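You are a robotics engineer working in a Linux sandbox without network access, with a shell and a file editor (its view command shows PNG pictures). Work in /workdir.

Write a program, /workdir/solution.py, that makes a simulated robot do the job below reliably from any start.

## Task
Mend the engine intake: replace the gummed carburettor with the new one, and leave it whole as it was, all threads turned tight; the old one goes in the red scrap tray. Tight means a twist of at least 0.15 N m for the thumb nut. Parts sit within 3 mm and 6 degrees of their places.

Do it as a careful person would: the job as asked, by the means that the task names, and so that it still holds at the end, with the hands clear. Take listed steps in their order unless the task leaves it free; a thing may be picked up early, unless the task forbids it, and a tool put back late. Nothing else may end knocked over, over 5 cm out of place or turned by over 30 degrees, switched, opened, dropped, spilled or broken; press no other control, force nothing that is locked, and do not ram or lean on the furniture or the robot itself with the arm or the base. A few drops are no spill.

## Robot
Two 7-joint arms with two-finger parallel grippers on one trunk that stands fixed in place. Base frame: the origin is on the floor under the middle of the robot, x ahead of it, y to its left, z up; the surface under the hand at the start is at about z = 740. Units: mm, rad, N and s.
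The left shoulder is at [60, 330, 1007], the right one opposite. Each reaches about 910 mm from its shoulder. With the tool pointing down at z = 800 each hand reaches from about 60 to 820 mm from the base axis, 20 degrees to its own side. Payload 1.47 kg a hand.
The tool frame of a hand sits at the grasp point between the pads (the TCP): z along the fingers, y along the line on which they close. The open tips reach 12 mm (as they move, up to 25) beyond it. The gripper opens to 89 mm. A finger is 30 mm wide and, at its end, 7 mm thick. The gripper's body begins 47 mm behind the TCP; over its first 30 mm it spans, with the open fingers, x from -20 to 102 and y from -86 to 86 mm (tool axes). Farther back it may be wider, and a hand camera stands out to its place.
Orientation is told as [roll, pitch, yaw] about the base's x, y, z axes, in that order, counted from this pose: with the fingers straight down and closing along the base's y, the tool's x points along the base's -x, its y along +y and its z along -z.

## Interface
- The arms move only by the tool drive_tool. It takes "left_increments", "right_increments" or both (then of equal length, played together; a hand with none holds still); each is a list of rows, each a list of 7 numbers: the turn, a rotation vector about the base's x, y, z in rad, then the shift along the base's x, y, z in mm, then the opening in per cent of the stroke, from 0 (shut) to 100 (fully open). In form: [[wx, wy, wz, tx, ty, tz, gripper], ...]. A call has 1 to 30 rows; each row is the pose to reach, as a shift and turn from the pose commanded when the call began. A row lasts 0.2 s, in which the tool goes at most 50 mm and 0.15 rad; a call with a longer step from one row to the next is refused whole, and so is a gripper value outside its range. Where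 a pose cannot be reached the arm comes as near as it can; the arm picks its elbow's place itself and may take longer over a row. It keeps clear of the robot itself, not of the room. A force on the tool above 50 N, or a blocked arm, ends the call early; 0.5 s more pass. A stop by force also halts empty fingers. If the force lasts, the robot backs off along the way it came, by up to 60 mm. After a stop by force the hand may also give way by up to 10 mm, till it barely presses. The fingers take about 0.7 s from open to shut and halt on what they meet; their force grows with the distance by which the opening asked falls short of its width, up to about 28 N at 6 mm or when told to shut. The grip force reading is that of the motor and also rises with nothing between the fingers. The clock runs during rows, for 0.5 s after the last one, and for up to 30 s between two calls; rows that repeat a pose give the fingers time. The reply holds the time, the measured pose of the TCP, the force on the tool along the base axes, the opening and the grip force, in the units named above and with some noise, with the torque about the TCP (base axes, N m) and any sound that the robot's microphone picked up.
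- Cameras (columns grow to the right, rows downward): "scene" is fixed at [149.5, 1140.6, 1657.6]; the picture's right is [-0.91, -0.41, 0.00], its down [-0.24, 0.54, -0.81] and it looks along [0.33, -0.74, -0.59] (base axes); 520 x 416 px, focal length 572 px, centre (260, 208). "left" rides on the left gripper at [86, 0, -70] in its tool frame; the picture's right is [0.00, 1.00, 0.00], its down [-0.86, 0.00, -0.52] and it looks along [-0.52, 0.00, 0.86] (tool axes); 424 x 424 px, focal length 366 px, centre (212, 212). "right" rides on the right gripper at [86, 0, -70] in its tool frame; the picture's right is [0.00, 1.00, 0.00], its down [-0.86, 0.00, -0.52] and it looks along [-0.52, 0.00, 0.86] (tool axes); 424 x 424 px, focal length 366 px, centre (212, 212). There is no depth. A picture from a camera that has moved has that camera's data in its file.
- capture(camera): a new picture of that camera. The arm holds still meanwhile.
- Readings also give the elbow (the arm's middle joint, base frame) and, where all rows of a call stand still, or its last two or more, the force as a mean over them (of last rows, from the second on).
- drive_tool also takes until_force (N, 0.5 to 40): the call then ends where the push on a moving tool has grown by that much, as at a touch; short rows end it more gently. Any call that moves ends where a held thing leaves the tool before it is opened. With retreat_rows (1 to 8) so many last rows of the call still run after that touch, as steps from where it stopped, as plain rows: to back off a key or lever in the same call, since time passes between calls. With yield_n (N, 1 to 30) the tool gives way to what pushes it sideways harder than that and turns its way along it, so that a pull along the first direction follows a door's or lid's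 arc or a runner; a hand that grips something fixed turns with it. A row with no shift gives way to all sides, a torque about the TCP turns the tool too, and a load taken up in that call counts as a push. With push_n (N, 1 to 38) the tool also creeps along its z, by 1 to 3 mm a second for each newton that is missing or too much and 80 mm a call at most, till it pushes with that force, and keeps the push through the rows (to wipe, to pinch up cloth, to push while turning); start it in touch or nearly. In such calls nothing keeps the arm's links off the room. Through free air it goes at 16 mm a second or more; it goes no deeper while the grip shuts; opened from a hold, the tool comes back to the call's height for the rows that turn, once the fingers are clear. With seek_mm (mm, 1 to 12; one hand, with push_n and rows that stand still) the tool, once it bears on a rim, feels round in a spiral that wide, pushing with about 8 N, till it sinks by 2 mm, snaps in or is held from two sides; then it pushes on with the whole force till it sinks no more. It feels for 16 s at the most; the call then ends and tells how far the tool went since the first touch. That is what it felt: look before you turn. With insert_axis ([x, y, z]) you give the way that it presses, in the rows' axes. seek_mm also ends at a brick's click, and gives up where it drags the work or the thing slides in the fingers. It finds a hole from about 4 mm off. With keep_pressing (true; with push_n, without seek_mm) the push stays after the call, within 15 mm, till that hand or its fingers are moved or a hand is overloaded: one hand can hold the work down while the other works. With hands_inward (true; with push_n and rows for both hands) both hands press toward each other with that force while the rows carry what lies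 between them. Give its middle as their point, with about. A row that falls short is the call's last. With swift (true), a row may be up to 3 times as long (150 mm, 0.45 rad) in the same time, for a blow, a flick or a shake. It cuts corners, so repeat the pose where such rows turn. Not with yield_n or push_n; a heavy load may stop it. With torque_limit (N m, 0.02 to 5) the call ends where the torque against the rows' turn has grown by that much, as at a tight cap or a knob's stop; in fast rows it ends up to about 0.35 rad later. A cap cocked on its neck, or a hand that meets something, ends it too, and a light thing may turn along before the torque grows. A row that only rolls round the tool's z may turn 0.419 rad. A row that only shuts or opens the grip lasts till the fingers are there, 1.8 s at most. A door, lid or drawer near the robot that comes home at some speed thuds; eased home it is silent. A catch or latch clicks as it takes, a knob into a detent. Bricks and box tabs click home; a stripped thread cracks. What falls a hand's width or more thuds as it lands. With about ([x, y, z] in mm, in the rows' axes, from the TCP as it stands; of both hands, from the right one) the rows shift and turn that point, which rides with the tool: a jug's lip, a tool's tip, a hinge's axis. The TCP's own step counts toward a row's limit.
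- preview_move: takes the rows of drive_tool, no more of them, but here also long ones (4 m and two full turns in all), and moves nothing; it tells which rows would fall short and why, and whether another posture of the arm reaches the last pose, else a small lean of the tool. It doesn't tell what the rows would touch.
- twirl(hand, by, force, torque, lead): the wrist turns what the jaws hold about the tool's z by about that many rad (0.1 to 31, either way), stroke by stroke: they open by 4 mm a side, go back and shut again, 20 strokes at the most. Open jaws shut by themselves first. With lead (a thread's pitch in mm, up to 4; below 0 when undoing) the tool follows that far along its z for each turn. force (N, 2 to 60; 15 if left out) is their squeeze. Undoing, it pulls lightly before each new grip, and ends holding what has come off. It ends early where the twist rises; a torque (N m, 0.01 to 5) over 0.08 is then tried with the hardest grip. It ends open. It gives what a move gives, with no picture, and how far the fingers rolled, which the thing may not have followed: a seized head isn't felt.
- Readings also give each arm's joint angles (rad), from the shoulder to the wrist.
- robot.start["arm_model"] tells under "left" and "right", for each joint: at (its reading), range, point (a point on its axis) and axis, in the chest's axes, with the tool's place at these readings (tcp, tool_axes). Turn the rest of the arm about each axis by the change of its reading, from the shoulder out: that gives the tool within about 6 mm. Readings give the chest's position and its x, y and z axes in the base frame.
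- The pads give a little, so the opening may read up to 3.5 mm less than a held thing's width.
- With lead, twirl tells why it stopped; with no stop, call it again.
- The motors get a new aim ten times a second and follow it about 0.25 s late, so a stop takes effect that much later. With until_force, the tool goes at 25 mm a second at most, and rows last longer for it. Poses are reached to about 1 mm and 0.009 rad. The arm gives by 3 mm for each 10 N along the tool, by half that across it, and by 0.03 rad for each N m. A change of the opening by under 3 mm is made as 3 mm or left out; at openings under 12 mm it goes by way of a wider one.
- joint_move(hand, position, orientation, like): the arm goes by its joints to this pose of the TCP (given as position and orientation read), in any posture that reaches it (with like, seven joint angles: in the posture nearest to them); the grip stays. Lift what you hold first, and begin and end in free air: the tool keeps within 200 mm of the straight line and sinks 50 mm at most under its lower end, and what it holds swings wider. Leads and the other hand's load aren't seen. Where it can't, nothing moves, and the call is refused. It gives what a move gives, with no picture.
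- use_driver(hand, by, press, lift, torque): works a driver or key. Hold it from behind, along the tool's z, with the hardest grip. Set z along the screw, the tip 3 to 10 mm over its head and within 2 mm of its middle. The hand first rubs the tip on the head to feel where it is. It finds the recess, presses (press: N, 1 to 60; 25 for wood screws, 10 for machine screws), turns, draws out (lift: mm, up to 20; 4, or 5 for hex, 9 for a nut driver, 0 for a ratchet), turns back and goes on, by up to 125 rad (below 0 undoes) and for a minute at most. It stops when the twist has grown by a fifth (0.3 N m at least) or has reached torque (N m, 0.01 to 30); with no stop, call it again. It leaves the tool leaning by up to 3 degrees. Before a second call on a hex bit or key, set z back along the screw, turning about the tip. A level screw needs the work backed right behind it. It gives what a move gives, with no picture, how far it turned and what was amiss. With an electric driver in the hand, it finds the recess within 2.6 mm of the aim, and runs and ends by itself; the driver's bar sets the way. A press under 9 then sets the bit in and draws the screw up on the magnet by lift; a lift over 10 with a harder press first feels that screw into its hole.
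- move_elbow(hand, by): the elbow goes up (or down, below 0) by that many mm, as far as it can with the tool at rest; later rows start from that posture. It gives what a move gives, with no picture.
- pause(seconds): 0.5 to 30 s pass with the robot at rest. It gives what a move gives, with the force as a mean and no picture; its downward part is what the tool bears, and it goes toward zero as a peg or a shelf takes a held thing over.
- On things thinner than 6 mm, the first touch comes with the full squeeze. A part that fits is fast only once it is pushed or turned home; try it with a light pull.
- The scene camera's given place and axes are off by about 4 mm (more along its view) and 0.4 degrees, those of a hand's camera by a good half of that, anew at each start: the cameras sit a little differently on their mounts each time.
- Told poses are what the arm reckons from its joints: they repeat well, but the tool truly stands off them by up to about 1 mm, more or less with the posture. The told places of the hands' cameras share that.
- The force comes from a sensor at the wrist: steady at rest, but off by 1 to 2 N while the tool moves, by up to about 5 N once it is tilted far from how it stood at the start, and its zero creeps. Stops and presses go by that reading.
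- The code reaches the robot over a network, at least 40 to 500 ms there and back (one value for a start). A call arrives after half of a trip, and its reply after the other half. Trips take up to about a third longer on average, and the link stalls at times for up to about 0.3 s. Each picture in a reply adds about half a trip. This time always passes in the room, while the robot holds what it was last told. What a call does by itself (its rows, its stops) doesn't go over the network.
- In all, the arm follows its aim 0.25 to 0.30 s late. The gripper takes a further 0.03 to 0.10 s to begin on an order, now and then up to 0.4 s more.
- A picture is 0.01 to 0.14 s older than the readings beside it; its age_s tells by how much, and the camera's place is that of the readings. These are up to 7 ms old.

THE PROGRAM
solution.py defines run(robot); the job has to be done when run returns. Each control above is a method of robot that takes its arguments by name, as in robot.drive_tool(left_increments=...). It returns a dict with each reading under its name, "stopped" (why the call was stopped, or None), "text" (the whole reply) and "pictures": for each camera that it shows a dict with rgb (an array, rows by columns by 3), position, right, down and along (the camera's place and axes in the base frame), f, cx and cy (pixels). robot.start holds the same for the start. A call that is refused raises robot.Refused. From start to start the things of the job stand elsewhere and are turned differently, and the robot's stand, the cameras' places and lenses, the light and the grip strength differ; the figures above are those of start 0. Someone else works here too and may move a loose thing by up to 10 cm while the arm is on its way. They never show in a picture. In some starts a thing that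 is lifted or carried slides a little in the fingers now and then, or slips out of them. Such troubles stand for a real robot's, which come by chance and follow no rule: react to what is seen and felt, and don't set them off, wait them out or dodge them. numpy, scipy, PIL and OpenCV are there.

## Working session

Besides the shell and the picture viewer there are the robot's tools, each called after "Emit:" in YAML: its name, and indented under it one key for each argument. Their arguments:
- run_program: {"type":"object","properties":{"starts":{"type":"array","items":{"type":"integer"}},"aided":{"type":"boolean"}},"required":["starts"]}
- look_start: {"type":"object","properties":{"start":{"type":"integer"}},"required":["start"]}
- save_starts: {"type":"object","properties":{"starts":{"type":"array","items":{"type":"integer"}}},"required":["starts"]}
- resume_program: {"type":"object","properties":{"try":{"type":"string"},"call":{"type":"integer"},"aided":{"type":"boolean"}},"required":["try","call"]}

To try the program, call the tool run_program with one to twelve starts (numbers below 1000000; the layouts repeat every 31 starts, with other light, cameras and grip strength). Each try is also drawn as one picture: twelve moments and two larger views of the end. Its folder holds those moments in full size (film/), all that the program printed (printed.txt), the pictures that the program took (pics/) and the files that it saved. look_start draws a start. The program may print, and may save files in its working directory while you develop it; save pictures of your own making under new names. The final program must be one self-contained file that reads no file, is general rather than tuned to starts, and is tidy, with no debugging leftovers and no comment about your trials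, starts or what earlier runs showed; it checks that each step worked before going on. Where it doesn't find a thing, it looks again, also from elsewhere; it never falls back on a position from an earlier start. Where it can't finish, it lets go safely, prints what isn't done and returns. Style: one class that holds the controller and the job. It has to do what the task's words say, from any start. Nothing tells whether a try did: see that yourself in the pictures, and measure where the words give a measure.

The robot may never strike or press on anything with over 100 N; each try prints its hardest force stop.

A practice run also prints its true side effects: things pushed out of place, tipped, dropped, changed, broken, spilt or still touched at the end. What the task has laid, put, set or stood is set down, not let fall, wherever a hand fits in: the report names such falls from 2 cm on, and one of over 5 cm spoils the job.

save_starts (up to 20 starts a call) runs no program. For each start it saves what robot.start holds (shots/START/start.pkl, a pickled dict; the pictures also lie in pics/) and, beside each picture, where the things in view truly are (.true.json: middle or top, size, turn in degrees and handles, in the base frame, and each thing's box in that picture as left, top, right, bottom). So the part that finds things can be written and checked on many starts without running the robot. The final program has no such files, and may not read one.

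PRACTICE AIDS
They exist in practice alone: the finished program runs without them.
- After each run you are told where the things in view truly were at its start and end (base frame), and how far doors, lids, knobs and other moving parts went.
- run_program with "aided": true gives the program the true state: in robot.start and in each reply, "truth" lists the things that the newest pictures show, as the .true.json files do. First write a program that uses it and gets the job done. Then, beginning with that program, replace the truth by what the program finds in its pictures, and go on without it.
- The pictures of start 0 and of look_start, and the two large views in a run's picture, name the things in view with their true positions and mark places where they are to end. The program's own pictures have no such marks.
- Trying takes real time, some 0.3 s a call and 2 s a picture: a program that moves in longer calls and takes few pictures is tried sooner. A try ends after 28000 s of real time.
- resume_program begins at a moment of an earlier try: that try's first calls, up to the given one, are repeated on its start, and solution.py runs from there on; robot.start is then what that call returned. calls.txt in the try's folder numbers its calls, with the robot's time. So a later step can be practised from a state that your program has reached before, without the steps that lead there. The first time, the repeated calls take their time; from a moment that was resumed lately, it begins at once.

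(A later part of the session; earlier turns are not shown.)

```bash
cd /workdir; mkdir -p dev view; cat > dev/summ.py <<'E'
import json,pickle,glob
for s in range(31):
    T={}
    for c in ['scene','left','right']:
        for t in json.load(open(f'shots/{s}/pics/000_{c}.true.json'))['things']:
            k=(t['name'],tuple(t.get('centre',t.get('top'))))
            T[k]=t
    d=pickle.load(open(f'shots/{s}/start.pkl','rb'))
    print('==',s,d['left_position'],d['right_position'],d['pictures']['scene']['position'],d['pictures']['scene']['f'],d['pictures']['left']['f'],d['pictures']['left']['rgb'].shape)
    for k,t in T.items():
        print('   ',k,t['size'],t['yaw'],t.get('foot_top_z'),t.get('tilt'))
E
python3 dev/summ.py
```

```text
== 0 [320.3, 225.5, 1160.6] [462.4, -18.8, 1107.0] [ 149.5 1140.6 1657.6] 571.5 366.2 (424, 424, 3)
    ('heat insulator', (620.0, 130.0, 809.0)) [72.0, 36.0, 14.0] -90.0 [802.0, 816.0] 0
    ('new carburettor', (550.0, 299.0, 765.0)) [72.0, 68.0, 50.0] -73.0 [740.0, 790.0] 0
    ('filter base', (620.0, 130.0, 874.0)) [113.0, 59.0, 17.0] -90.0 [866.0, 883.0] 0
    ('air cleaner cover', (620.0, 130.0, 891.0)) [113.0, 59.0, 38.0] -90.0 [871.0, 910.0] 0
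    ('thumb nut', (620.0, 157.0, 919.0)) [25.0, 25.0, 18.0] -90.0 [910.0, 928.0] 0
    ('thumb nut', (620.0, 103.0, 919.0)) [25.0, 25.0, 18.0] -90.0 [910.0, 928.0] 0
    ('gummed carburettor', (611.0, 130.0, 841.0)) [72.0, 68.0, 50.0] -90.0 [816.0, 866.0] 0
    ('red scrap tray', (651.0, 446.0, 744.0)) [138.0, 108.0] -87.0 None None
== 1 [379.0, 97.7, 1205.8] [331.1, -207.5, 1212.9] [    3.7 -1142.2  1720.5] 571.5 366.2 (424, 424, 3)
    ('heat insulator', (670.0, -220.0, 809.0)) [72.0, 36.0, 14.0] -90.0 [802.0, 816.0] 0
    ('new carburettor', (745.0, -101.0, 765.0)) [72.0, 68.0, 50.0] -60.0 [740.0, 790.0] 0
    ('filter base', (670.0, -220.0, 874.0)) [113.0, 59.0, 17.0] -90.0 [866.0, 883.0] 0
    ('air cleaner cover', (670.0, -220.0, 891.0)) [113.0, 59.0, 38.0] -90.0 [871.0, 910.0] 0
    ('thumb nut', (670.0, -193.0, 919.0)) [25.0, 25.0, 18.0] -90.0 [910.0, 928.0] 0
    ('thumb nut', (670.0, -247.0, 919.0)) [25.0, 25.0, 18.0] -90.0 [910.0, 928.0] 0
    ('gummed carburettor', (661.0, -220.0, 841.0)) [72.0, 68.0, 50.0] -90.0 [816.0, 866.0] 0
    ('red scrap tray', (642.0, 172.0, 744.0)) [138.0, 108.0] -95.0 None None
== 2 [383.1, 82.1, 1184.8] [343.2, -188.7, 1136.3] [ 231.3 -601.1 1677.5] 571.5 366.2 (424, 424, 3)
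    ('heat insulator', (570.0, -120.0, 809.0)) [72.0, 36.0, 14.0] -90.0 [802.0, 816.0] 0
    ('new carburettor', (446.0, -95.0, 765.0)) [72.0, 68.0, 50.0] 172.0 [740.0, 790.0] 0
    ('filter base', (570.0, -120.0, 874.0)) [113.0, 59.0, 17.0] -90.0 [866.0, 883.0] 0
    ('air cleaner cover', (570.0, -120.0, 891.0)) [113.0, 59.0, 38.0] -90.0 [871.0, 910.0] 0
    ('thumb nut', (570.0, -93.0, 919.0)) [25.0, 25.0, 18.0] -90.0 [910.0, 928.0] 0
    ('thumb nut', (570.0, -147.0, 919.0)) [25.0, 25.0, 18.0] -90.0 [910.0, 928.0] 0
    ('gummed carburettor', (561.0, -120.0, 841.0)) [72.0, 68.0, 50.0] -90.0 [816.0, 866.0] 0
    ('red scrap tray', (687.0, 135.0, 744.0)) [138.0, 108.0] -88.0 None None
== 3 [349.3, 303.3, 1158.4] [461.7, -29.5, 1120.7] [1043.   967.4 1475.2] 501.0 366.2 (424, 424, 3)
    ('heat insulator', (680.0, 270.0, 809.0)) [72.0, 36.0, 14.0] 90.0 [802.0, 816.0] 0
    ('new carburettor', (872.0, 111.0, 765.0)) [72.0, 68.0, 50.0] 167.0 [740.0, 790.0] 0
    ('filter base', (680.0, 270.0, 874.0)) [113.0, 59.0, 17.0] 90.0 [866.0, 883.0] 0
    ('air cleaner cover', (680.0, 270.0, 891.0)) [113.0, 59.0, 38.0] 90.0 [871.0, 910.0] 0
    ('thumb nut', (680.0, 243.0, 919.0)) [25.0, 25.0, 18.0] 90.0 [910.0, 928.0] 0
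    ('thumb nut', (680.0, 297.0, 919.0)) [25.0, 25.0, 18.0] 90.0 [910.0, 928.0] 0
    ('gummed carburettor', (689.0, 270.0, 841.0)) [72.0, 68.0, 50.0] 90.0 [816.0, 866.0] 0
    ('red scrap tray', (607.0, -106.0, 744.0)) [138.0, 108.0] 99.0 None None
    ('scrap tray', (607.0, -106.0, 757.0)) [150.0, 120.0, 35.0] 99.0 [740.0, 775.0] 0
    ('leaflet', (424.0, 550.0, 873.0)) [420.0, 193.0, 265.0] 92.0 [740.0, 1005.0] 0
== 4 [366.9, 136.9, 1125.8] [358.8, -156.7, 1142.8] [  130.1 -1094.7  1765. ] 571.5 366.2 (424, 424, 3)
    ('heat insulator', (670.0, -120.0, 809.0)) [72.0, 36.0, 14.0] -90.0 [802.0, 816.0] 0
    ('new carburettor', (715.0, 77.0, 765.0)) [72.0, 68.0, 50.0] 137.0 [740.0, 790.0] 0
    ('filter base', (670.0, -120.0, 874.0)) [113.0, 59.0, 17.0] -90.0 [866.0, 883.0] 0
    ('air cleaner cover', (670.0, -120.0, 891.0)) [113.0, 59.0, 38.0] -90.0 [871.0, 910.0] 0
    ('thumb nut', (670.0, -93.0, 919.0)) [25.0, 25.0, 18.0] -90.0 [910.0, 928.0] 0
    ('thumb nut', (670.0, -147.0, 919.0)) [25.0, 25.0, 18.0] -90.0 [910.0, 928.0] 0
    ('gummed carburettor', (661.0, -120.0, 841.0)) [72.0, 68.0, 50.0] -90.0 [816.0, 866.0] 0
    ('red scrap tray', (723.0, 243.0, 744.0)) [138.0, 108.0] -58.0 None None
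== 5 [361.4, 150.3, 1116.2] [344.2, -186.1, 1203.1] [ 206.1  559.3 1629.5] 469.0 366.2 (424, 424, 3)
    ('heat insulator', (670.0, -120.0, 809.0)) [72.0, 36.0, 14.0] -90.0 [802.0, 816.0] 0
    ('new carburettor', (639.0, 71.0, 765.0)) [72.0, 68.0, 50.0] 20.0 [740.0, 790.0] 0
    ('filter base', (670.0, -120.0, 874.0)) [113.0, 59.0, 17.0] -90.0 [866.0, 883.0] 0
    ('air cleaner cover', (670.0, -120.0, 891.0)) [113.0, 59.0, 38.0] -90.0 [871.0, 910.0] 0
    ('thumb nut', (670.0, -93.0, 919.0)) [25.0, 25.0, 18.0] -90.0 [910.0, 928.0] 0
    ('thumb nut', (670.0, -147.0, 919.0)) [25.0, 25.0, 18.0] -90.0 [910.0, 928.0] 0
    ('gummed carburettor', (661.0, -120.0, 841.0)) [72.0, 68.0, 50.0] -90.0 [816.0, 866.0] 0
    ('red scrap tray', (650.0, 280.0, 744.0)) [138.0, 108.0] -73.0 None None
== 6 [372.7, 119.1, 1174.3] [434.4, -256.2, 1160.9] [ 229.8 -816.1 1985.3] 571.5 366.2 (424, 424, 3)
    ('heat insulator', (670.0, -120.0, 809.0)) [72.0, 36.0, 14.0] -90.0 [802.0, 816.0] 0
    ('new carburettor', (565.0, -26.0, 765.0)) [72.0, 68.0, 50.0] 72.0 [740.0, 790.0] 0
    ('filter base', (670.0, -120.0, 874.0)) [113.0, 59.0, 17.0] -90.0 [866.0, 883.0] 0
    ('air cleaner cover', (670.0, -120.0, 891.0)) [113.0, 59.0, 38.0] -90.0 [871.0, 910.0] 0
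    ('thumb nut', (670.0, -93.0, 919.0)) [25.0, 25.0, 18.0] -90.0 [910.0, 928.0] 0
    ('thumb nut', (670.0, -147.0, 919.0)) [25.0, 25.0, 18.0] -90.0 [910.0, 928.0] 0
    ('gummed carburettor', (661.0, -120.0, 841.0)) [72.0, 68.0, 50.0] -90.0 [816.0, 866.0] 0
    ('red scrap tray', (549.0, 182.0, 744.0)) [138.0, 108.0] -108.0 None None
== 7 [384.4, 73.7, 1105.8] [352.9, -169.4, 1148.5] [ 258.5 -510.5 1692.3] 571.5 366.2 (424, 424, 3)
    ('heat insulator', (670.0, -120.0, 809.0)) [72.0, 36.0, 14.0] -90.0 [802.0, 816.0] 0
    ('new carburettor', (755.0, 88.0, 765.0)) [72.0, 68.0, 50.0] -85.0 [740.0, 790.0] 0
    ('filter base', (670.0, -120.0, 874.0)) [113.0, 59.0, 17.0] -90.0 [866.0, 883.0] 0
    ('air cleaner cover', (670.0, -120.0, 891.0)) [113.0, 59.0, 38.0] -90.0 [871.0, 910.0] 0
    ('thumb nut', (670.0, -93.0, 919.0)) [25.0, 25.0, 18.0] -90.0 [910.0, 928.0] 0
    ('thumb nut', (670.0, -147.0, 919.0)) [25.0, 25.0, 18.0] -90.0 [910.0, 928.0] 0
    ('gummed carburettor', (661.0, -120.0, 841.0)) [72.0, 68.0, 50.0] -90.0 [816.0, 866.0] 0
    ('red scrap tray', (577.0, 124.0, 744.0)) [138.0, 108.0] 102.0 None None
    ('scrap tray', (577.0, 124.0, 757.0)) [150.0, 120.0, 35.0] 102.0 [740.0, 775.0] 0
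== 8 [370.3, 277.8, 1128.1] [460.1, -52.2, 1119.9] [ 302.8 -970.7 1892.1] 571.5 366.2 (424, 424, 3)
    ('heat insulator', (570.0, 80.0, 809.0)) [72.0, 36.0, 14.0] -90.0 [802.0, 816.0] 0
    ('new carburettor', (675.0, 215.0, 765.0)) [72.0, 68.0, 50.0] 92.0 [740.0, 790.0] 0
    ('filter base', (570.0, 80.0, 874.0)) [113.0, 59.0, 17.0] -90.0 [866.0, 883.0] 0
    ('air cleaner cover', (570.0, 80.0, 891.0)) [113.0, 59.0, 38.0] -90.0 [871.0, 910.0] 0
    ('thumb nut', (570.0, 107.0, 919.0)) [25.0, 25.0, 18.0] -90.0 [910.0, 928.0] 0
    ('thumb nut', (570.0, 53.0, 919.0)) [25.0, 25.0, 18.0] -90.0 [910.0, 928.0] 0
    ('gummed carburettor', (561.0, 80.0, 841.0)) [72.0, 68.0, 50.0] -90.0 [816.0, 866.0] 0
    ('red scrap tray', (439.0, 452.0, 744.0)) [138.0, 108.0] -107.0 None None
    ('scrap tray', (439.0, 452.0, 757.0)) [150.0, 120.0, 35.0] -107.0 [740.0, 775.0] 0
== 9 [346.7, 181.8, 1113.5] [379.8, -95.8, 1176.9] [ 196.5 -765.9 1599.1] 504.7 366.2 (424, 424, 3)
    ('heat insulator', (570.0, -20.0, 809.0)) [72.0, 36.0, 14.0] -90.0 [802.0, 816.0] 0
    ('new carburettor', (596.0, 174.0, 765.0)) [72.0, 68.0, 50.0] 70.0 [740.0, 790.0] 0
    ('filter base', (570.0, -20.0, 874.0)) [113.0, 59.0, 17.0] -90.0 [866.0, 883.0] 0
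    ('air cleaner cover', (570.0, -20.0, 891.0)) [113.0, 59.0, 38.0] -90.0 [871.0, 910.0] 0
    ('thumb nut', (570.0, 7.0, 919.0)) [25.0, 25.0, 18.0] -90.0 [910.0, 928.0] 0
    ('thumb nut', (570.0, -47.0, 919.0)) [25.0, 25.0, 18.0] -90.0 [910.0, 928.0] 0
    ('gummed carburettor', (561.0, -20.0, 841.0)) [72.0, 68.0, 50.0] -90.0 [816.0, 866.0] 0
    ('red scrap tray', (529.0, 368.0, 744.0)) [138.0, 108.0] -123.0 None None
    ('scrap tray', (529.0, 368.0, 757.0)) [150.0, 120.0, 35.0] -123.0 [740.0, 775.0] 0
== 10 [381.8, 86.6, 1113.8] [342.3, -190.0, 1156.8] [ 198.  -829.3 1664.3] 571.5 366.2 (424, 424, 3)
    ('heat insulator', (620.0, -170.0, 809.0)) [72.0, 36.0, 14.0] -90.0 [802.0, 816.0] 0
    ('new carburettor', (723.0, -4.0, 765.0)) [72.0, 68.0, 50.0] 115.0 [740.0, 790.0] 0
    ('filter base', (620.0, -170.0, 874.0)) [113.0, 59.0, 17.0] -90.0 [866.0, 883.0] 0
    ('air cleaner cover', (620.0, -170.0, 891.0)) [113.0, 59.0, 38.0] -90.0 [871.0, 910.0] 0
    ('thumb nut', (620.0, -143.0, 919.0)) [25.0, 25.0, 18.0] -90.0 [910.0, 928.0] 0
    ('thumb nut', (620.0, -197.0, 919.0)) [25.0, 25.0, 18.0] -90.0 [910.0, 928.0] 0
    ('gummed carburettor', (611.0, -170.0, 841.0)) [72.0, 68.0, 50.0] -90.0 [816.0, 866.0] 0
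    ('red scrap tray', (517.0, 138.0, 744.0)) [138.0, 108.0] -86.0 None None
    ('scrap tray', (517.0, 138.0, 757.0)) [150.0, 120.0, 35.0] -86.0 [740.0, 775.0] 0
== 11 [379.0, 100.4, 1121.7] [309.5, -239.6, 1147.5] [ 155.3 -755.3 1560.9] 567.4 366.2 (424, 424, 3)
    ('heat insulator', (670.0, -220.0, 809.0)) [72.0, 36.0, 14.0] -90.0 [802.0, 816.0] 0
    ('new carburettor', (775.0, 13.0, 765.0)) [72.0, 68.0, 50.0] 99.0 [740.0, 790.0] 0
    ('filter base', (670.0, -220.0, 874.0)) [113.0, 59.0, 17.0] -90.0 [866.0, 883.0] 0
    ('air cleaner cover', (670.0, -220.0, 891.0)) [113.0, 59.0, 38.0] -90.0 [871.0, 910.0] 0
    ('thumb nut', (670.0, -193.0, 919.0)) [25.0, 25.0, 18.0] -90.0 [910.0, 928.0] 0
    ('thumb nut', (670.0, -247.0, 919.0)) [25.0, 25.0, 18.0] -90.0 [910.0, 928.0] 0
    ('gummed carburettor', (661.0, -220.0, 841.0)) [72.0, 68.0, 50.0] -90.0 [816.0, 866.0] 0
    ('red scrap tray', (620.0, 161.0, 744.0)) [138.0, 108.0] -56.0 None None
    ('scrap tray', (620.0, 161.0, 757.0)) [150.0, 120.0, 35.0] -56.0 [740.0, 775.0] 0
== 12 [369.1, 131.2, 1190.8] [353.6, -168.5, 1103.7] [ 186.  -565.5 1631.6] 571.5 366.2 (424, 424, 3)
    ('heat insulator', (570.0, -120.0, 809.0)) [72.0, 36.0, 14.0] -90.0 [802.0, 816.0] 0
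    ('new carburettor', (641.0, 26.0, 765.0)) [72.0, 68.0, 50.0] 29.0 [740.0, 790.0] 0
    ('filter base', (570.0, -120.0, 874.0)) [113.0, 59.0, 17.0] -90.0 [866.0, 883.0] 0
    ('air cleaner cover', (570.0, -120.0, 891.0)) [113.0, 59.0, 38.0] -90.0 [871.0, 910.0] 0
    ('thumb nut', (570.0, -93.0, 919.0)) [25.0, 25.0, 18.0] -90.0 [910.0, 928.0] 0
    ('thumb nut', (570.0, -147.0, 919.0)) [25.0, 25.0, 18.0] -90.0 [910.0, 928.0] 0
    ('gummed carburettor', (561.0, -120.0, 841.0)) [72.0, 68.0, 50.0] -90.0 [816.0, 866.0] 0
    ('red scrap tray', (638.0, 269.0, 744.0)) [138.0, 108.0] -126.0 None None
== 13 [377.4, 104.4, 1187.2] [332.5, -206.0, 1127.9] [ 112.6 -841.5 1542. ] 538.2 366.2 (424, 424, 3)
    ('heat insulator', (670.0, -120.0, 809.0)) [72.0, 36.0, 14.0] -90.0 [802.0, 816.0] 0
    ('new carburettor', (707.0, 9.0, 765.0)) [72.0, 68.0, 50.0] 153.0 [740.0, 790.0] 0
    ('filter base', (670.0, -120.0, 874.0)) [113.0, 59.0, 17.0] -90.0 [866.0, 883.0] 0
    ('air cleaner cover', (670.0, -120.0, 891.0)) [113.0, 59.0, 38.0] -90.0 [871.0, 910.0] 0
    ('thumb nut', (670.0, -93.0, 919.0)) [25.0, 25.0, 18.0] -90.0 [910.0, 928.0] 0
    ('thumb nut', (670.0, -147.0, 919.0)) [25.0, 25.0, 18.0] -90.0 [910.0, 928.0] 0
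    ('gummed carburettor', (661.0, -120.0, 841.0)) [72.0, 68.0, 50.0] -90.0 [816.0, 866.0] 0
    ('red scrap tray', (509.0, 72.0, 744.0)) [138.0, 108.0] -92.0 None None
== 14 [373.5, 119.5, 1178.5] [340.4, -193.5, 1212.9] [  11.4  965.8 1625. ] 571.5 366.2 (424, 424, 3)
    ('heat insulator', (570.0, -120.0, 809.0)) [72.0, 36.0, 14.0] -90.0 [802.0, 816.0] 0
    ('new carburettor', (640.0, 40.0, 765.0)) [72.0, 68.0, 50.0] -83.0 [740.0, 790.0] 0
    ('filter base', (570.0, -120.0, 874.0)) [113.0, 59.0, 17.0] -90.0 [866.0, 883.0] 0
    ('air cleaner cover', (570.0, -120.0, 891.0)) [113.0, 59.0, 38.0] -90.0 [871.0, 910.0] 0
    ('thumb nut', (570.0, -93.0, 919.0)) [25.0, 25.0, 18.0] -90.0 [910.0, 928.0] 0
    ('thumb nut', (570.0, -147.0, 919.0)) [25.0, 25.0, 18.0] -90.0 [910.0, 928.0] 0
    ('gummed carburettor', (561.0, -120.0, 841.0)) [72.0, 68.0, 50.0] -90.0 [816.0, 866.0] 0
    ('red scrap tray', (432.0, 254.0, 744.0)) [138.0, 108.0] -63.0 None None
== 15 [334.5, 203.4, 1142.0] [379.8, -95.5, 1118.4] [ -16.8 1004.8 1605.6] 571.5 366.2 (424, 424, 3)
    ('heat insulator', (570.0, -20.0, 809.0)) [72.0, 36.0, 14.0] -90.0 [802.0, 816.0] 0
    ('new carburettor', (469.0, 44.0, 765.0)) [72.0, 68.0, 50.0] -14.0 [740.0, 790.0] 0
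    ('filter base', (570.0, -20.0, 874.0)) [113.0, 59.0, 17.0] -90.0 [866.0, 883.0] 0
    ('air cleaner cover', (570.0, -20.0, 891.0)) [113.0, 59.0, 38.0] -90.0 [871.0, 910.0] 0
    ('thumb nut', (570.0, 7.0, 919.0)) [25.0, 25.0, 18.0] -90.0 [910.0, 928.0] 0
    ('thumb nut', (570.0, -47.0, 919.0)) [25.0, 25.0, 18.0] -90.0 [910.0, 928.0] 0
    ('gummed carburettor', (561.0, -20.0, 841.0)) [72.0, 68.0, 50.0] -90.0 [816.0, 866.0] 0
    ('red scrap tray', (596.0, 325.0, 744.0)) [138.0, 108.0] -116.0 None None
== 16 [365.3, 142.2, 1103.7] [336.0, -200.7, 1184.2] [  243.2 -1084.8  1830.1] 571.5 366.2 (424, 424, 3)
    ('heat insulator', (670.0, -120.0, 809.0)) [72.0, 36.0, 14.0] -90.0 [802.0, 816.0] 0
    ('new carburettor', (568.0, -76.0, 765.0)) [72.0, 68.0, 50.0] -116.0 [740.0, 790.0] 0
    ('filter base', (670.0, -120.0, 874.0)) [113.0, 59.0, 17.0] -90.0 [866.0, 883.0] 0
    ('air cleaner cover', (670.0, -120.0, 891.0)) [113.0, 59.0, 38.0] -90.0 [871.0, 910.0] 0
    ('thumb nut', (670.0, -93.0, 919.0)) [25.0, 25.0, 18.0] -90.0 [910.0, 928.0] 0
    ('thumb nut', (670.0, -147.0, 919.0)) [25.0, 25.0, 18.0] -90.0 [910.0, 928.0] 0
    ('gummed carburettor', (661.0, -120.0, 841.0)) [72.0, 68.0, 50.0] -90.0 [816.0, 866.0] 0
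    ('red scrap tray', (583.0, 193.0, 744.0)) [138.0, 108.0] -104.0 None None
    ('scrap tray', (583.0, 193.0, 757.0)) [150.0, 120.0, 35.0] -104.0 [740.0, 775.0] 0
== 17 [355.7, 164.4, 1159.8] [372.2, -121.6, 1149.6] [ 463.1 -788.5 1564.1] 478.8 366.2 (424, 424, 3)
    ('heat insulator', (570.0, -20.0, 809.0)) [72.0, 36.0, 14.0] -90.0 [802.0, 816.0] 0
    ('new carburettor', (512.0, 127.0, 765.0)) [72.0, 68.0, 50.0] 67.0 [740.0, 790.0] 0
    ('filter base', (570.0, -20.0, 874.0)) [113.0, 59.0, 17.0] -90.0 [866.0, 883.0] 0
    ('air cleaner cover', (570.0, -20.0, 891.0)) [113.0, 59.0, 38.0] -90.0 [871.0, 910.0] 0
    ('thumb nut', (570.0, 7.0, 919.0)) [25.0, 25.0, 18.0] -90.0 [910.0, 928.0] 0
    ('thumb nut', (570.0, -47.0, 919.0)) [25.0, 25.0, 18.0] -90.0 [910.0, 928.0] 0
    ('gummed carburettor', (561.0, -20.0, 841.0)) [72.0, 68.0, 50.0] -90.0 [816.0, 866.0] 0
    ('red scrap tray', (495.0, 355.0, 744.0)) [138.0, 108.0] -123.0 None None
== 18 [340.9, 191.8, 1188.2] [363.1, -146.5, 1173.2] [ 325.1  522.9 1669.8] 450.0 366.2 (424, 424, 3)
    ('heat insulator', (570.0, -20.0, 809.0)) [72.0, 36.0, 14.0] -90.0 [802.0, 816.0] 0
    ('new carburettor', (535.0, 108.0, 765.0)) [72.0, 68.0, 50.0] 73.0 [740.0, 790.0] 0
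    ('filter base', (570.0, -20.0, 874.0)) [113.0, 59.0, 17.0] -90.0 [866.0, 883.0] 0
    ('air cleaner cover', (570.0, -20.0, 891.0)) [113.0, 59.0, 38.0] -90.0 [871.0, 910.0] 0
    ('thumb nut', (570.0, 7.0, 919.0)) [25.0, 25.0, 18.0] -90.0 [910.0, 928.0] 0
    ('thumb nut', (570.0, -47.0, 919.0)) [25.0, 25.0, 18.0] -90.0 [910.0, 928.0] 0
    ('gummed carburettor', (561.0, -20.0, 841.0)) [72.0, 68.0, 50.0] -90.0 [816.0, 866.0] 0
    ('red scrap tray', (510.0, 265.0, 744.0)) [138.0, 108.0] -94.0 None None
== 19 [353.6, 297.7, 1187.6] [384.1, -76.2, 1150.3] [ 124.8 -797.3 1769.6] 571.5 366.2 (424, 424, 3)
    ('heat insulator', (570.0, 80.0, 809.0)) [72.0, 36.0, 14.0] -90.0 [802.0, 816.0] 0
    ('new carburettor', (597.0, 258.0, 765.0)) [72.0, 68.0, 50.0] 53.0 [740.0, 790.0] 0
    ('filter base', (570.0, 80.0, 874.0)) [113.0, 59.0, 17.0] -90.0 [866.0, 883.0] 0
    ('air cleaner cover', (570.0, 80.0, 891.0)) [113.0, 59.0, 38.0] -90.0 [871.0, 910.0] 0
    ('thumb nut', (570.0, 107.0, 919.0)) [25.0, 25.0, 18.0] -90.0 [910.0, 928.0] 0
    ('thumb nut', (570.0, 53.0, 919.0)) [25.0, 25.0, 18.0] -90.0 [910.0, 928.0] 0
    ('gummed carburettor', (561.0, 80.0, 841.0)) [72.0, 68.0, 50.0] -90.0 [816.0, 866.0] 0
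    ('red scrap tray', (592.0, 453.0, 744.0)) [138.0, 108.0] -109.0 None None
== 20 [294.4, 258.4, 1183.0] [317.8, -40.9, 1155.9] [ 110.5 -486.5 1594.9] 571.5 366.2 (424, 424, 3)
    ('heat insulator', (570.0, 80.0, 809.0)) [72.0, 36.0, 14.0] -90.0 [802.0, 816.0] 0
    ('new carburettor', (709.0, 229.0, 765.0)) [72.0, 68.0, 50.0] -30.0 [740.0, 790.0] 0
    ('filter base', (570.0, 80.0, 874.0)) [113.0, 59.0, 17.0] -90.0 [866.0, 883.0] 0
    ('air cleaner cover', (570.0, 80.0, 891.0)) [113.0, 59.0, 38.0] -90.0 [871.0, 910.0] 0
    ('thumb nut', (570.0, 107.0, 919.0)) [25.0, 25.0, 18.0] -90.0 [910.0, 928.0] 0
    ('thumb nut', (570.0, 53.0, 919.0)) [25.0, 25.0, 18.0] -90.0 [910.0, 928.0] 0
    ('gummed carburettor', (561.0, 80.0, 841.0)) [72.0, 68.0, 50.0] -90.0 [816.0, 866.0] 0
    ('red scrap tray', (436.0, 361.0, 744.0)) [138.0, 108.0] -60.0 None None
== 21 [288.6, 265.1, 1183.4] [386.0, -62.0, 1190.2] [ 231.4  573.6 1719.1] 571.5 366.2 (424, 424, 3)
    ('heat insulator', (620.0, 130.0, 809.0)) [72.0, 36.0, 14.0] -90.0 [802.0, 816.0] 0
    ('new carburettor', (516.0, 247.0, 765.0)) [72.0, 68.0, 50.0] -87.0 [740.0, 790.0] 0
    ('filter base', (620.0, 130.0, 874.0)) [113.0, 59.0, 17.0] -90.0 [866.0, 883.0] 0
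    ('air cleaner cover', (620.0, 130.0, 891.0)) [113.0, 59.0, 38.0] -90.0 [871.0, 910.0] 0
    ('thumb nut', (620.0, 157.0, 919.0)) [25.0, 25.0, 18.0] -90.0 [910.0, 928.0] 0
    ('thumb nut', (620.0, 103.0, 919.0)) [25.0, 25.0, 18.0] -90.0 [910.0, 928.0] 0
    ('gummed carburettor', (611.0, 130.0, 841.0)) [72.0, 68.0, 50.0] -90.0 [816.0, 866.0] 0
    ('red scrap tray', (747.0, 377.0, 744.0)) [138.0, 108.0] -123.0 None None
== 22 [434.9, 469.4, 1168.6] [390.4, 33.1, 1104.6] [ 210.4  198.  1908.7] 440.2 366.2 (424, 424, 3)
    ('heat insulator', (570.0, 180.0, 809.0)) [72.0, 36.0, 14.0] -90.0 [802.0, 816.0] 0
    ('new carburettor', (540.0, 357.0, 765.0)) [72.0, 68.0, 50.0] -26.0 [740.0, 790.0] 0
    ('filter base', (570.0, 180.0, 874.0)) [113.0, 59.0, 17.0] -90.0 [866.0, 883.0] 0
    ('air cleaner cover', (570.0, 180.0, 891.0)) [113.0, 59.0, 38.0] -90.0 [871.0, 910.0] 0
    ('thumb nut', (570.0, 207.0, 919.0)) [25.0, 25.0, 18.0] -90.0 [910.0, 928.0] 0
    ('thumb nut', (570.0, 153.0, 919.0)) [25.0, 25.0, 18.0] -90.0 [910.0, 928.0] 0
    ('gummed carburettor', (561.0, 180.0, 841.0)) [72.0, 68.0, 50.0] -90.0 [816.0, 866.0] 0
    ('red scrap tray', (429.0, 523.0, 744.0)) [138.0, 108.0] -80.0 None None
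    ('scrap tray', (429.0, 523.0, 757.0)) [150.0, 120.0, 35.0] -80.0 [740.0, 775.0] 0
== 23 [371.3, 125.0, 1159.9] [335.8, -201.5, 1202.8] [ -33.6 -938.1 1702.8] 571.5 366.2 (424, 424, 3)
    ('heat insulator', (570.0, -120.0, 809.0)) [72.0, 36.0, 14.0] -90.0 [802.0, 816.0] 0
    ('new carburettor', (443.0, -37.0, 765.0)) [72.0, 68.0, 50.0] 98.0 [740.0, 790.0] 0
    ('filter base', (570.0, -120.0, 874.0)) [113.0, 59.0, 17.0] -90.0 [866.0, 883.0] 0
    ('air cleaner cover', (570.0, -120.0, 891.0)) [113.0, 59.0, 38.0] -90.0 [871.0, 910.0] 0
    ('thumb nut', (570.0, -93.0, 919.0)) [25.0, 25.0, 18.0] -90.0 [910.0, 928.0] 0
    ('thumb nut', (570.0, -147.0, 919.0)) [25.0, 25.0, 18.0] -90.0 [910.0, 928.0] 0
    ('gummed carburettor', (561.0, -120.0, 841.0)) [72.0, 68.0, 50.0] -90.0 [816.0, 866.0] 0
    ('red scrap tray', (540.0, 117.0, 744.0)) [138.0, 108.0] -91.0 None None
    ('scrap tray', (540.0, 117.0, 757.0)) [150.0, 120.0, 35.0] -91.0 [740.0, 775.0] 0
== 24 [350.0, 175.8, 1205.1] [362.3, -149.2, 1105.7] [ 446.3 -731.8 1639.7] 556.2 366.2 (424, 424, 3)
    ('heat insulator', (620.0, -70.0, 809.0)) [72.0, 36.0, 14.0] -90.0 [802.0, 816.0] 0
    ('new carburettor', (700.0, 103.0, 765.0)) [72.0, 68.0, 50.0] -11.0 [740.0, 790.0] 0
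    ('filter base', (620.0, -70.0, 874.0)) [113.0, 59.0, 17.0] -90.0 [866.0, 883.0] 0
    ('air cleaner cover', (620.0, -70.0, 891.0)) [113.0, 59.0, 38.0] -90.0 [871.0, 910.0] 0
    ('thumb nut', (620.0, -43.0, 919.0)) [25.0, 25.0, 18.0] -90.0 [910.0, 928.0] 0
    ('thumb nut', (620.0, -97.0, 919.0)) [25.0, 25.0, 18.0] -90.0 [910.0, 928.0] 0
    ('gummed carburettor', (611.0, -70.0, 841.0)) [72.0, 68.0, 50.0] -90.0 [816.0, 866.0] 0
    ('red scrap tray', (543.0, 302.0, 744.0)) [138.0, 108.0] -61.0 None None
== 25 [412.6, 349.4, 1128.8] [383.5, -77.6, 1164.3] [ 163.3 -623.1 1474.4] 478.2 366.2 (424, 424, 3)
    ('heat insulator', (620.0, 130.0, 809.0)) [72.0, 36.0, 14.0] -90.0 [802.0, 816.0] 0
    ('new carburettor', (781.0, 246.0, 765.0)) [72.0, 68.0, 50.0] 95.0 [740.0, 790.0] 0
    ('filter base', (620.0, 130.0, 874.0)) [113.0, 59.0, 17.0] -90.0 [866.0, 883.0] 0
    ('air cleaner cover', (620.0, 130.0, 891.0)) [113.0, 59.0, 38.0] -90.0 [871.0, 910.0] 0
    ('thumb nut', (620.0, 157.0, 919.0)) [25.0, 25.0, 18.0] -90.0 [910.0, 928.0] 0
    ('thumb nut', (620.0, 103.0, 919.0)) [25.0, 25.0, 18.0] -90.0 [910.0, 928.0] 0
    ('gummed carburettor', (611.0, 130.0, 841.0)) [72.0, 68.0, 50.0] -90.0 [816.0, 866.0] 0
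    ('red scrap tray', (590.0, 480.0, 744.0)) [138.0, 108.0] -91.0 None None
    ('scrap tray', (590.0, 480.0, 757.0)) [150.0, 120.0, 35.0] -91.0 [740.0, 775.0] 0
== 26 [340.1, 194.8, 1192.6] [386.2, -65.2, 1193.0] [ 252.3  740.8 1552.6] 461.6 366.2 (424, 424, 3)
    ('heat insulator', (570.0, 80.0, 809.0)) [72.0, 36.0, 14.0] -90.0 [802.0, 816.0] 0
    ('new carburettor', (471.0, 105.0, 765.0)) [72.0, 68.0, 50.0] 139.0 [740.0, 790.0] 0
    ('filter base', (570.0, 80.0, 874.0)) [113.0, 59.0, 17.0] -90.0 [866.0, 883.0] 0
    ('air cleaner cover', (570.0, 80.0, 891.0)) [113.0, 59.0, 38.0] -90.0 [871.0, 910.0] 0
    ('thumb nut', (570.0, 107.0, 919.0)) [25.0, 25.0, 18.0] -90.0 [910.0, 928.0] 0
    ('thumb nut', (570.0, 53.0, 919.0)) [25.0, 25.0, 18.0] -90.0 [910.0, 928.0] 0
    ('gummed carburettor', (561.0, 80.0, 841.0)) [72.0, 68.0, 50.0] -90.0 [816.0, 866.0] 0
    ('red scrap tray', (364.0, 320.0, 744.0)) [138.0, 108.0] 178.0 None None
== 27 [367.5, 135.5, 1141.2] [358.3, -157.7, 1175.3] [ 260.8 -780.9 1465.5] 477.1 366.2 (424, 424, 3)
    ('heat insulator', (570.0, -20.0, 809.0)) [72.0, 36.0, 14.0] -90.0 [802.0, 816.0] 0
    ('new carburettor', (582.0, 137.0, 765.0)) [72.0, 68.0, 50.0] -122.0 [740.0, 790.0] 0
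    ('filter base', (570.0, -20.0, 874.0)) [113.0, 59.0, 17.0] -90.0 [866.0, 883.0] 0
    ('air cleaner cover', (570.0, -20.0, 891.0)) [113.0, 59.0, 38.0] -90.0 [871.0, 910.0] 0
    ('thumb nut', (570.0, 7.0, 919.0)) [25.0, 25.0, 18.0] -90.0 [910.0, 928.0] 0
    ('thumb nut', (570.0, -47.0, 919.0)) [25.0, 25.0, 18.0] -90.0 [910.0, 928.0] 0
    ('gummed carburettor', (561.0, -20.0, 841.0)) [72.0, 68.0, 50.0] -90.0 [816.0, 866.0] 0
    ('red scrap tray', (509.0, 300.0, 744.0)) [138.0, 108.0] -125.0 None None
    ('scrap tray', (509.0, 300.0, 757.0)) [150.0, 120.0, 35.0] -125.0 [740.0, 775.0] 0
== 28 [362.9, 147.1, 1132.6] [369.8, -129.0, 1175.9] [  73.9  790.1 1802.7] 571.5 366.2 (424, 424, 3)
    ('heat insulator', (620.0, -70.0, 809.0)) [72.0, 36.0, 14.0] -90.0 [802.0, 816.0] 0
    ('new carburettor', (499.0, 97.0, 765.0)) [72.0, 68.0, 50.0] 31.0 [740.0, 790.0] 0
    ('filter base', (620.0, -70.0, 874.0)) [113.0, 59.0, 17.0] -90.0 [866.0, 883.0] 0
    ('air cleaner cover', (620.0, -70.0, 891.0)) [113.0, 59.0, 38.0] -90.0 [871.0, 910.0] 0
    ('thumb nut', (620.0, -43.0, 919.0)) [25.0, 25.0, 18.0] -90.0 [910.0, 928.0] 0
    ('thumb nut', (620.0, -97.0, 919.0)) [25.0, 25.0, 18.0] -90.0 [910.0, 928.0] 0
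    ('gummed carburettor', (611.0, -70.0, 841.0)) [72.0, 68.0, 50.0] -90.0 [816.0, 866.0] 0
    ('red scrap tray', (627.0, 282.0, 744.0)) [138.0, 108.0] -69.0 None None
== 29 [384.1, 77.2, 1201.7] [357.8, -159.2, 1177.1] [  -74.2 -1065.7  1604. ] 571.5 366.2 (424, 424, 3)
    ('heat insulator', (670.0, -120.0, 809.0)) [72.0, 36.0, 14.0] -90.0 [802.0, 816.0] 0
    ('new carburettor', (806.0, -20.0, 765.0)) [72.0, 68.0, 50.0] 43.0 [740.0, 790.0] 0
    ('filter base', (670.0, -120.0, 874.0)) [113.0, 59.0, 17.0] -90.0 [866.0, 883.0] 0
    ('air cleaner cover', (670.0, -120.0, 891.0)) [113.0, 59.0, 38.0] -90.0 [871.0, 910.0] 0
    ('thumb nut', (670.0, -93.0, 919.0)) [25.0, 25.0, 18.0] -90.0 [910.0, 928.0] 0
    ('thumb nut', (670.0, -147.0, 919.0)) [25.0, 25.0, 18.0] -90.0 [910.0, 928.0] 0
    ('gummed carburettor', (661.0, -120.0, 841.0)) [72.0, 68.0, 50.0] -90.0 [816.0, 866.0] 0
    ('red scrap tray', (711.0, 158.0, 744.0)) [138.0, 108.0] -77.0 None None
== 30 [374.9, 113.3, 1106.6] [363.6, -144.1, 1157.3] [   9.4 -902.6 1764.9] 571.5 366.2 (424, 424, 3)
    ('heat insulator', (620.0, -70.0, 809.0)) [72.0, 36.0, 14.0] -90.0 [802.0, 816.0] 0
    ('new carburettor', (628.0, 73.0, 765.0)) [72.0, 68.0, 50.0] 37.0 [740.0, 790.0] 0
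    ('filter base', (620.0, -70.0, 874.0)) [113.0, 59.0, 17.0] -90.0 [866.0, 883.0] 0
    ('air cleaner cover', (620.0, -70.0, 891.0)) [113.0, 59.0, 38.0] -90.0 [871.0, 910.0] 0
    ('thumb nut', (620.0, -43.0, 919.0)) [25.0, 25.0, 18.0] -90.0 [910.0, 928.0] 0
    ('thumb nut', (620.0, -97.0, 919.0)) [25.0, 25.0, 18.0] -90.0 [910.0, 928.0] 0
    ('gummed carburettor', (611.0, -70.0, 841.0)) [72.0, 68.0, 50.0] -90.0 [816.0, 866.0] 0
    ('red scrap tray', (684.0, 308.0, 744.0)) [138.0, 108.0] -95.0 None None
```

```bash
cd /workdir; cat > dev/mont.py <<'E'
import pickle,numpy as np,cv2
for cam in ['scene']:
  for g in range(0,31,12):
    ims=[]
    for s in range(g,g+12):
        if s<31:
            d=pickle.load(open(f'shots/{s}/start.pkl','rb'))
            im=cv2.resize(d['pictures'][cam]['rgb'],(520,416))[:,:,::-1].copy()
            cv2.putText(im,str(s),(5,25),0,0.9,(255,0,255),2)
        else: im=np.zeros((416,520,3),np.uint8)
        ims.append(im)
    cv2.imwrite(f'view/m_{cam}_{g}.png',np.vstack([np.hstack(ims[i:i+4]) for i in range(0,12,4)]))
E
python3 dev/mont.py
```

```text
(no output)
```

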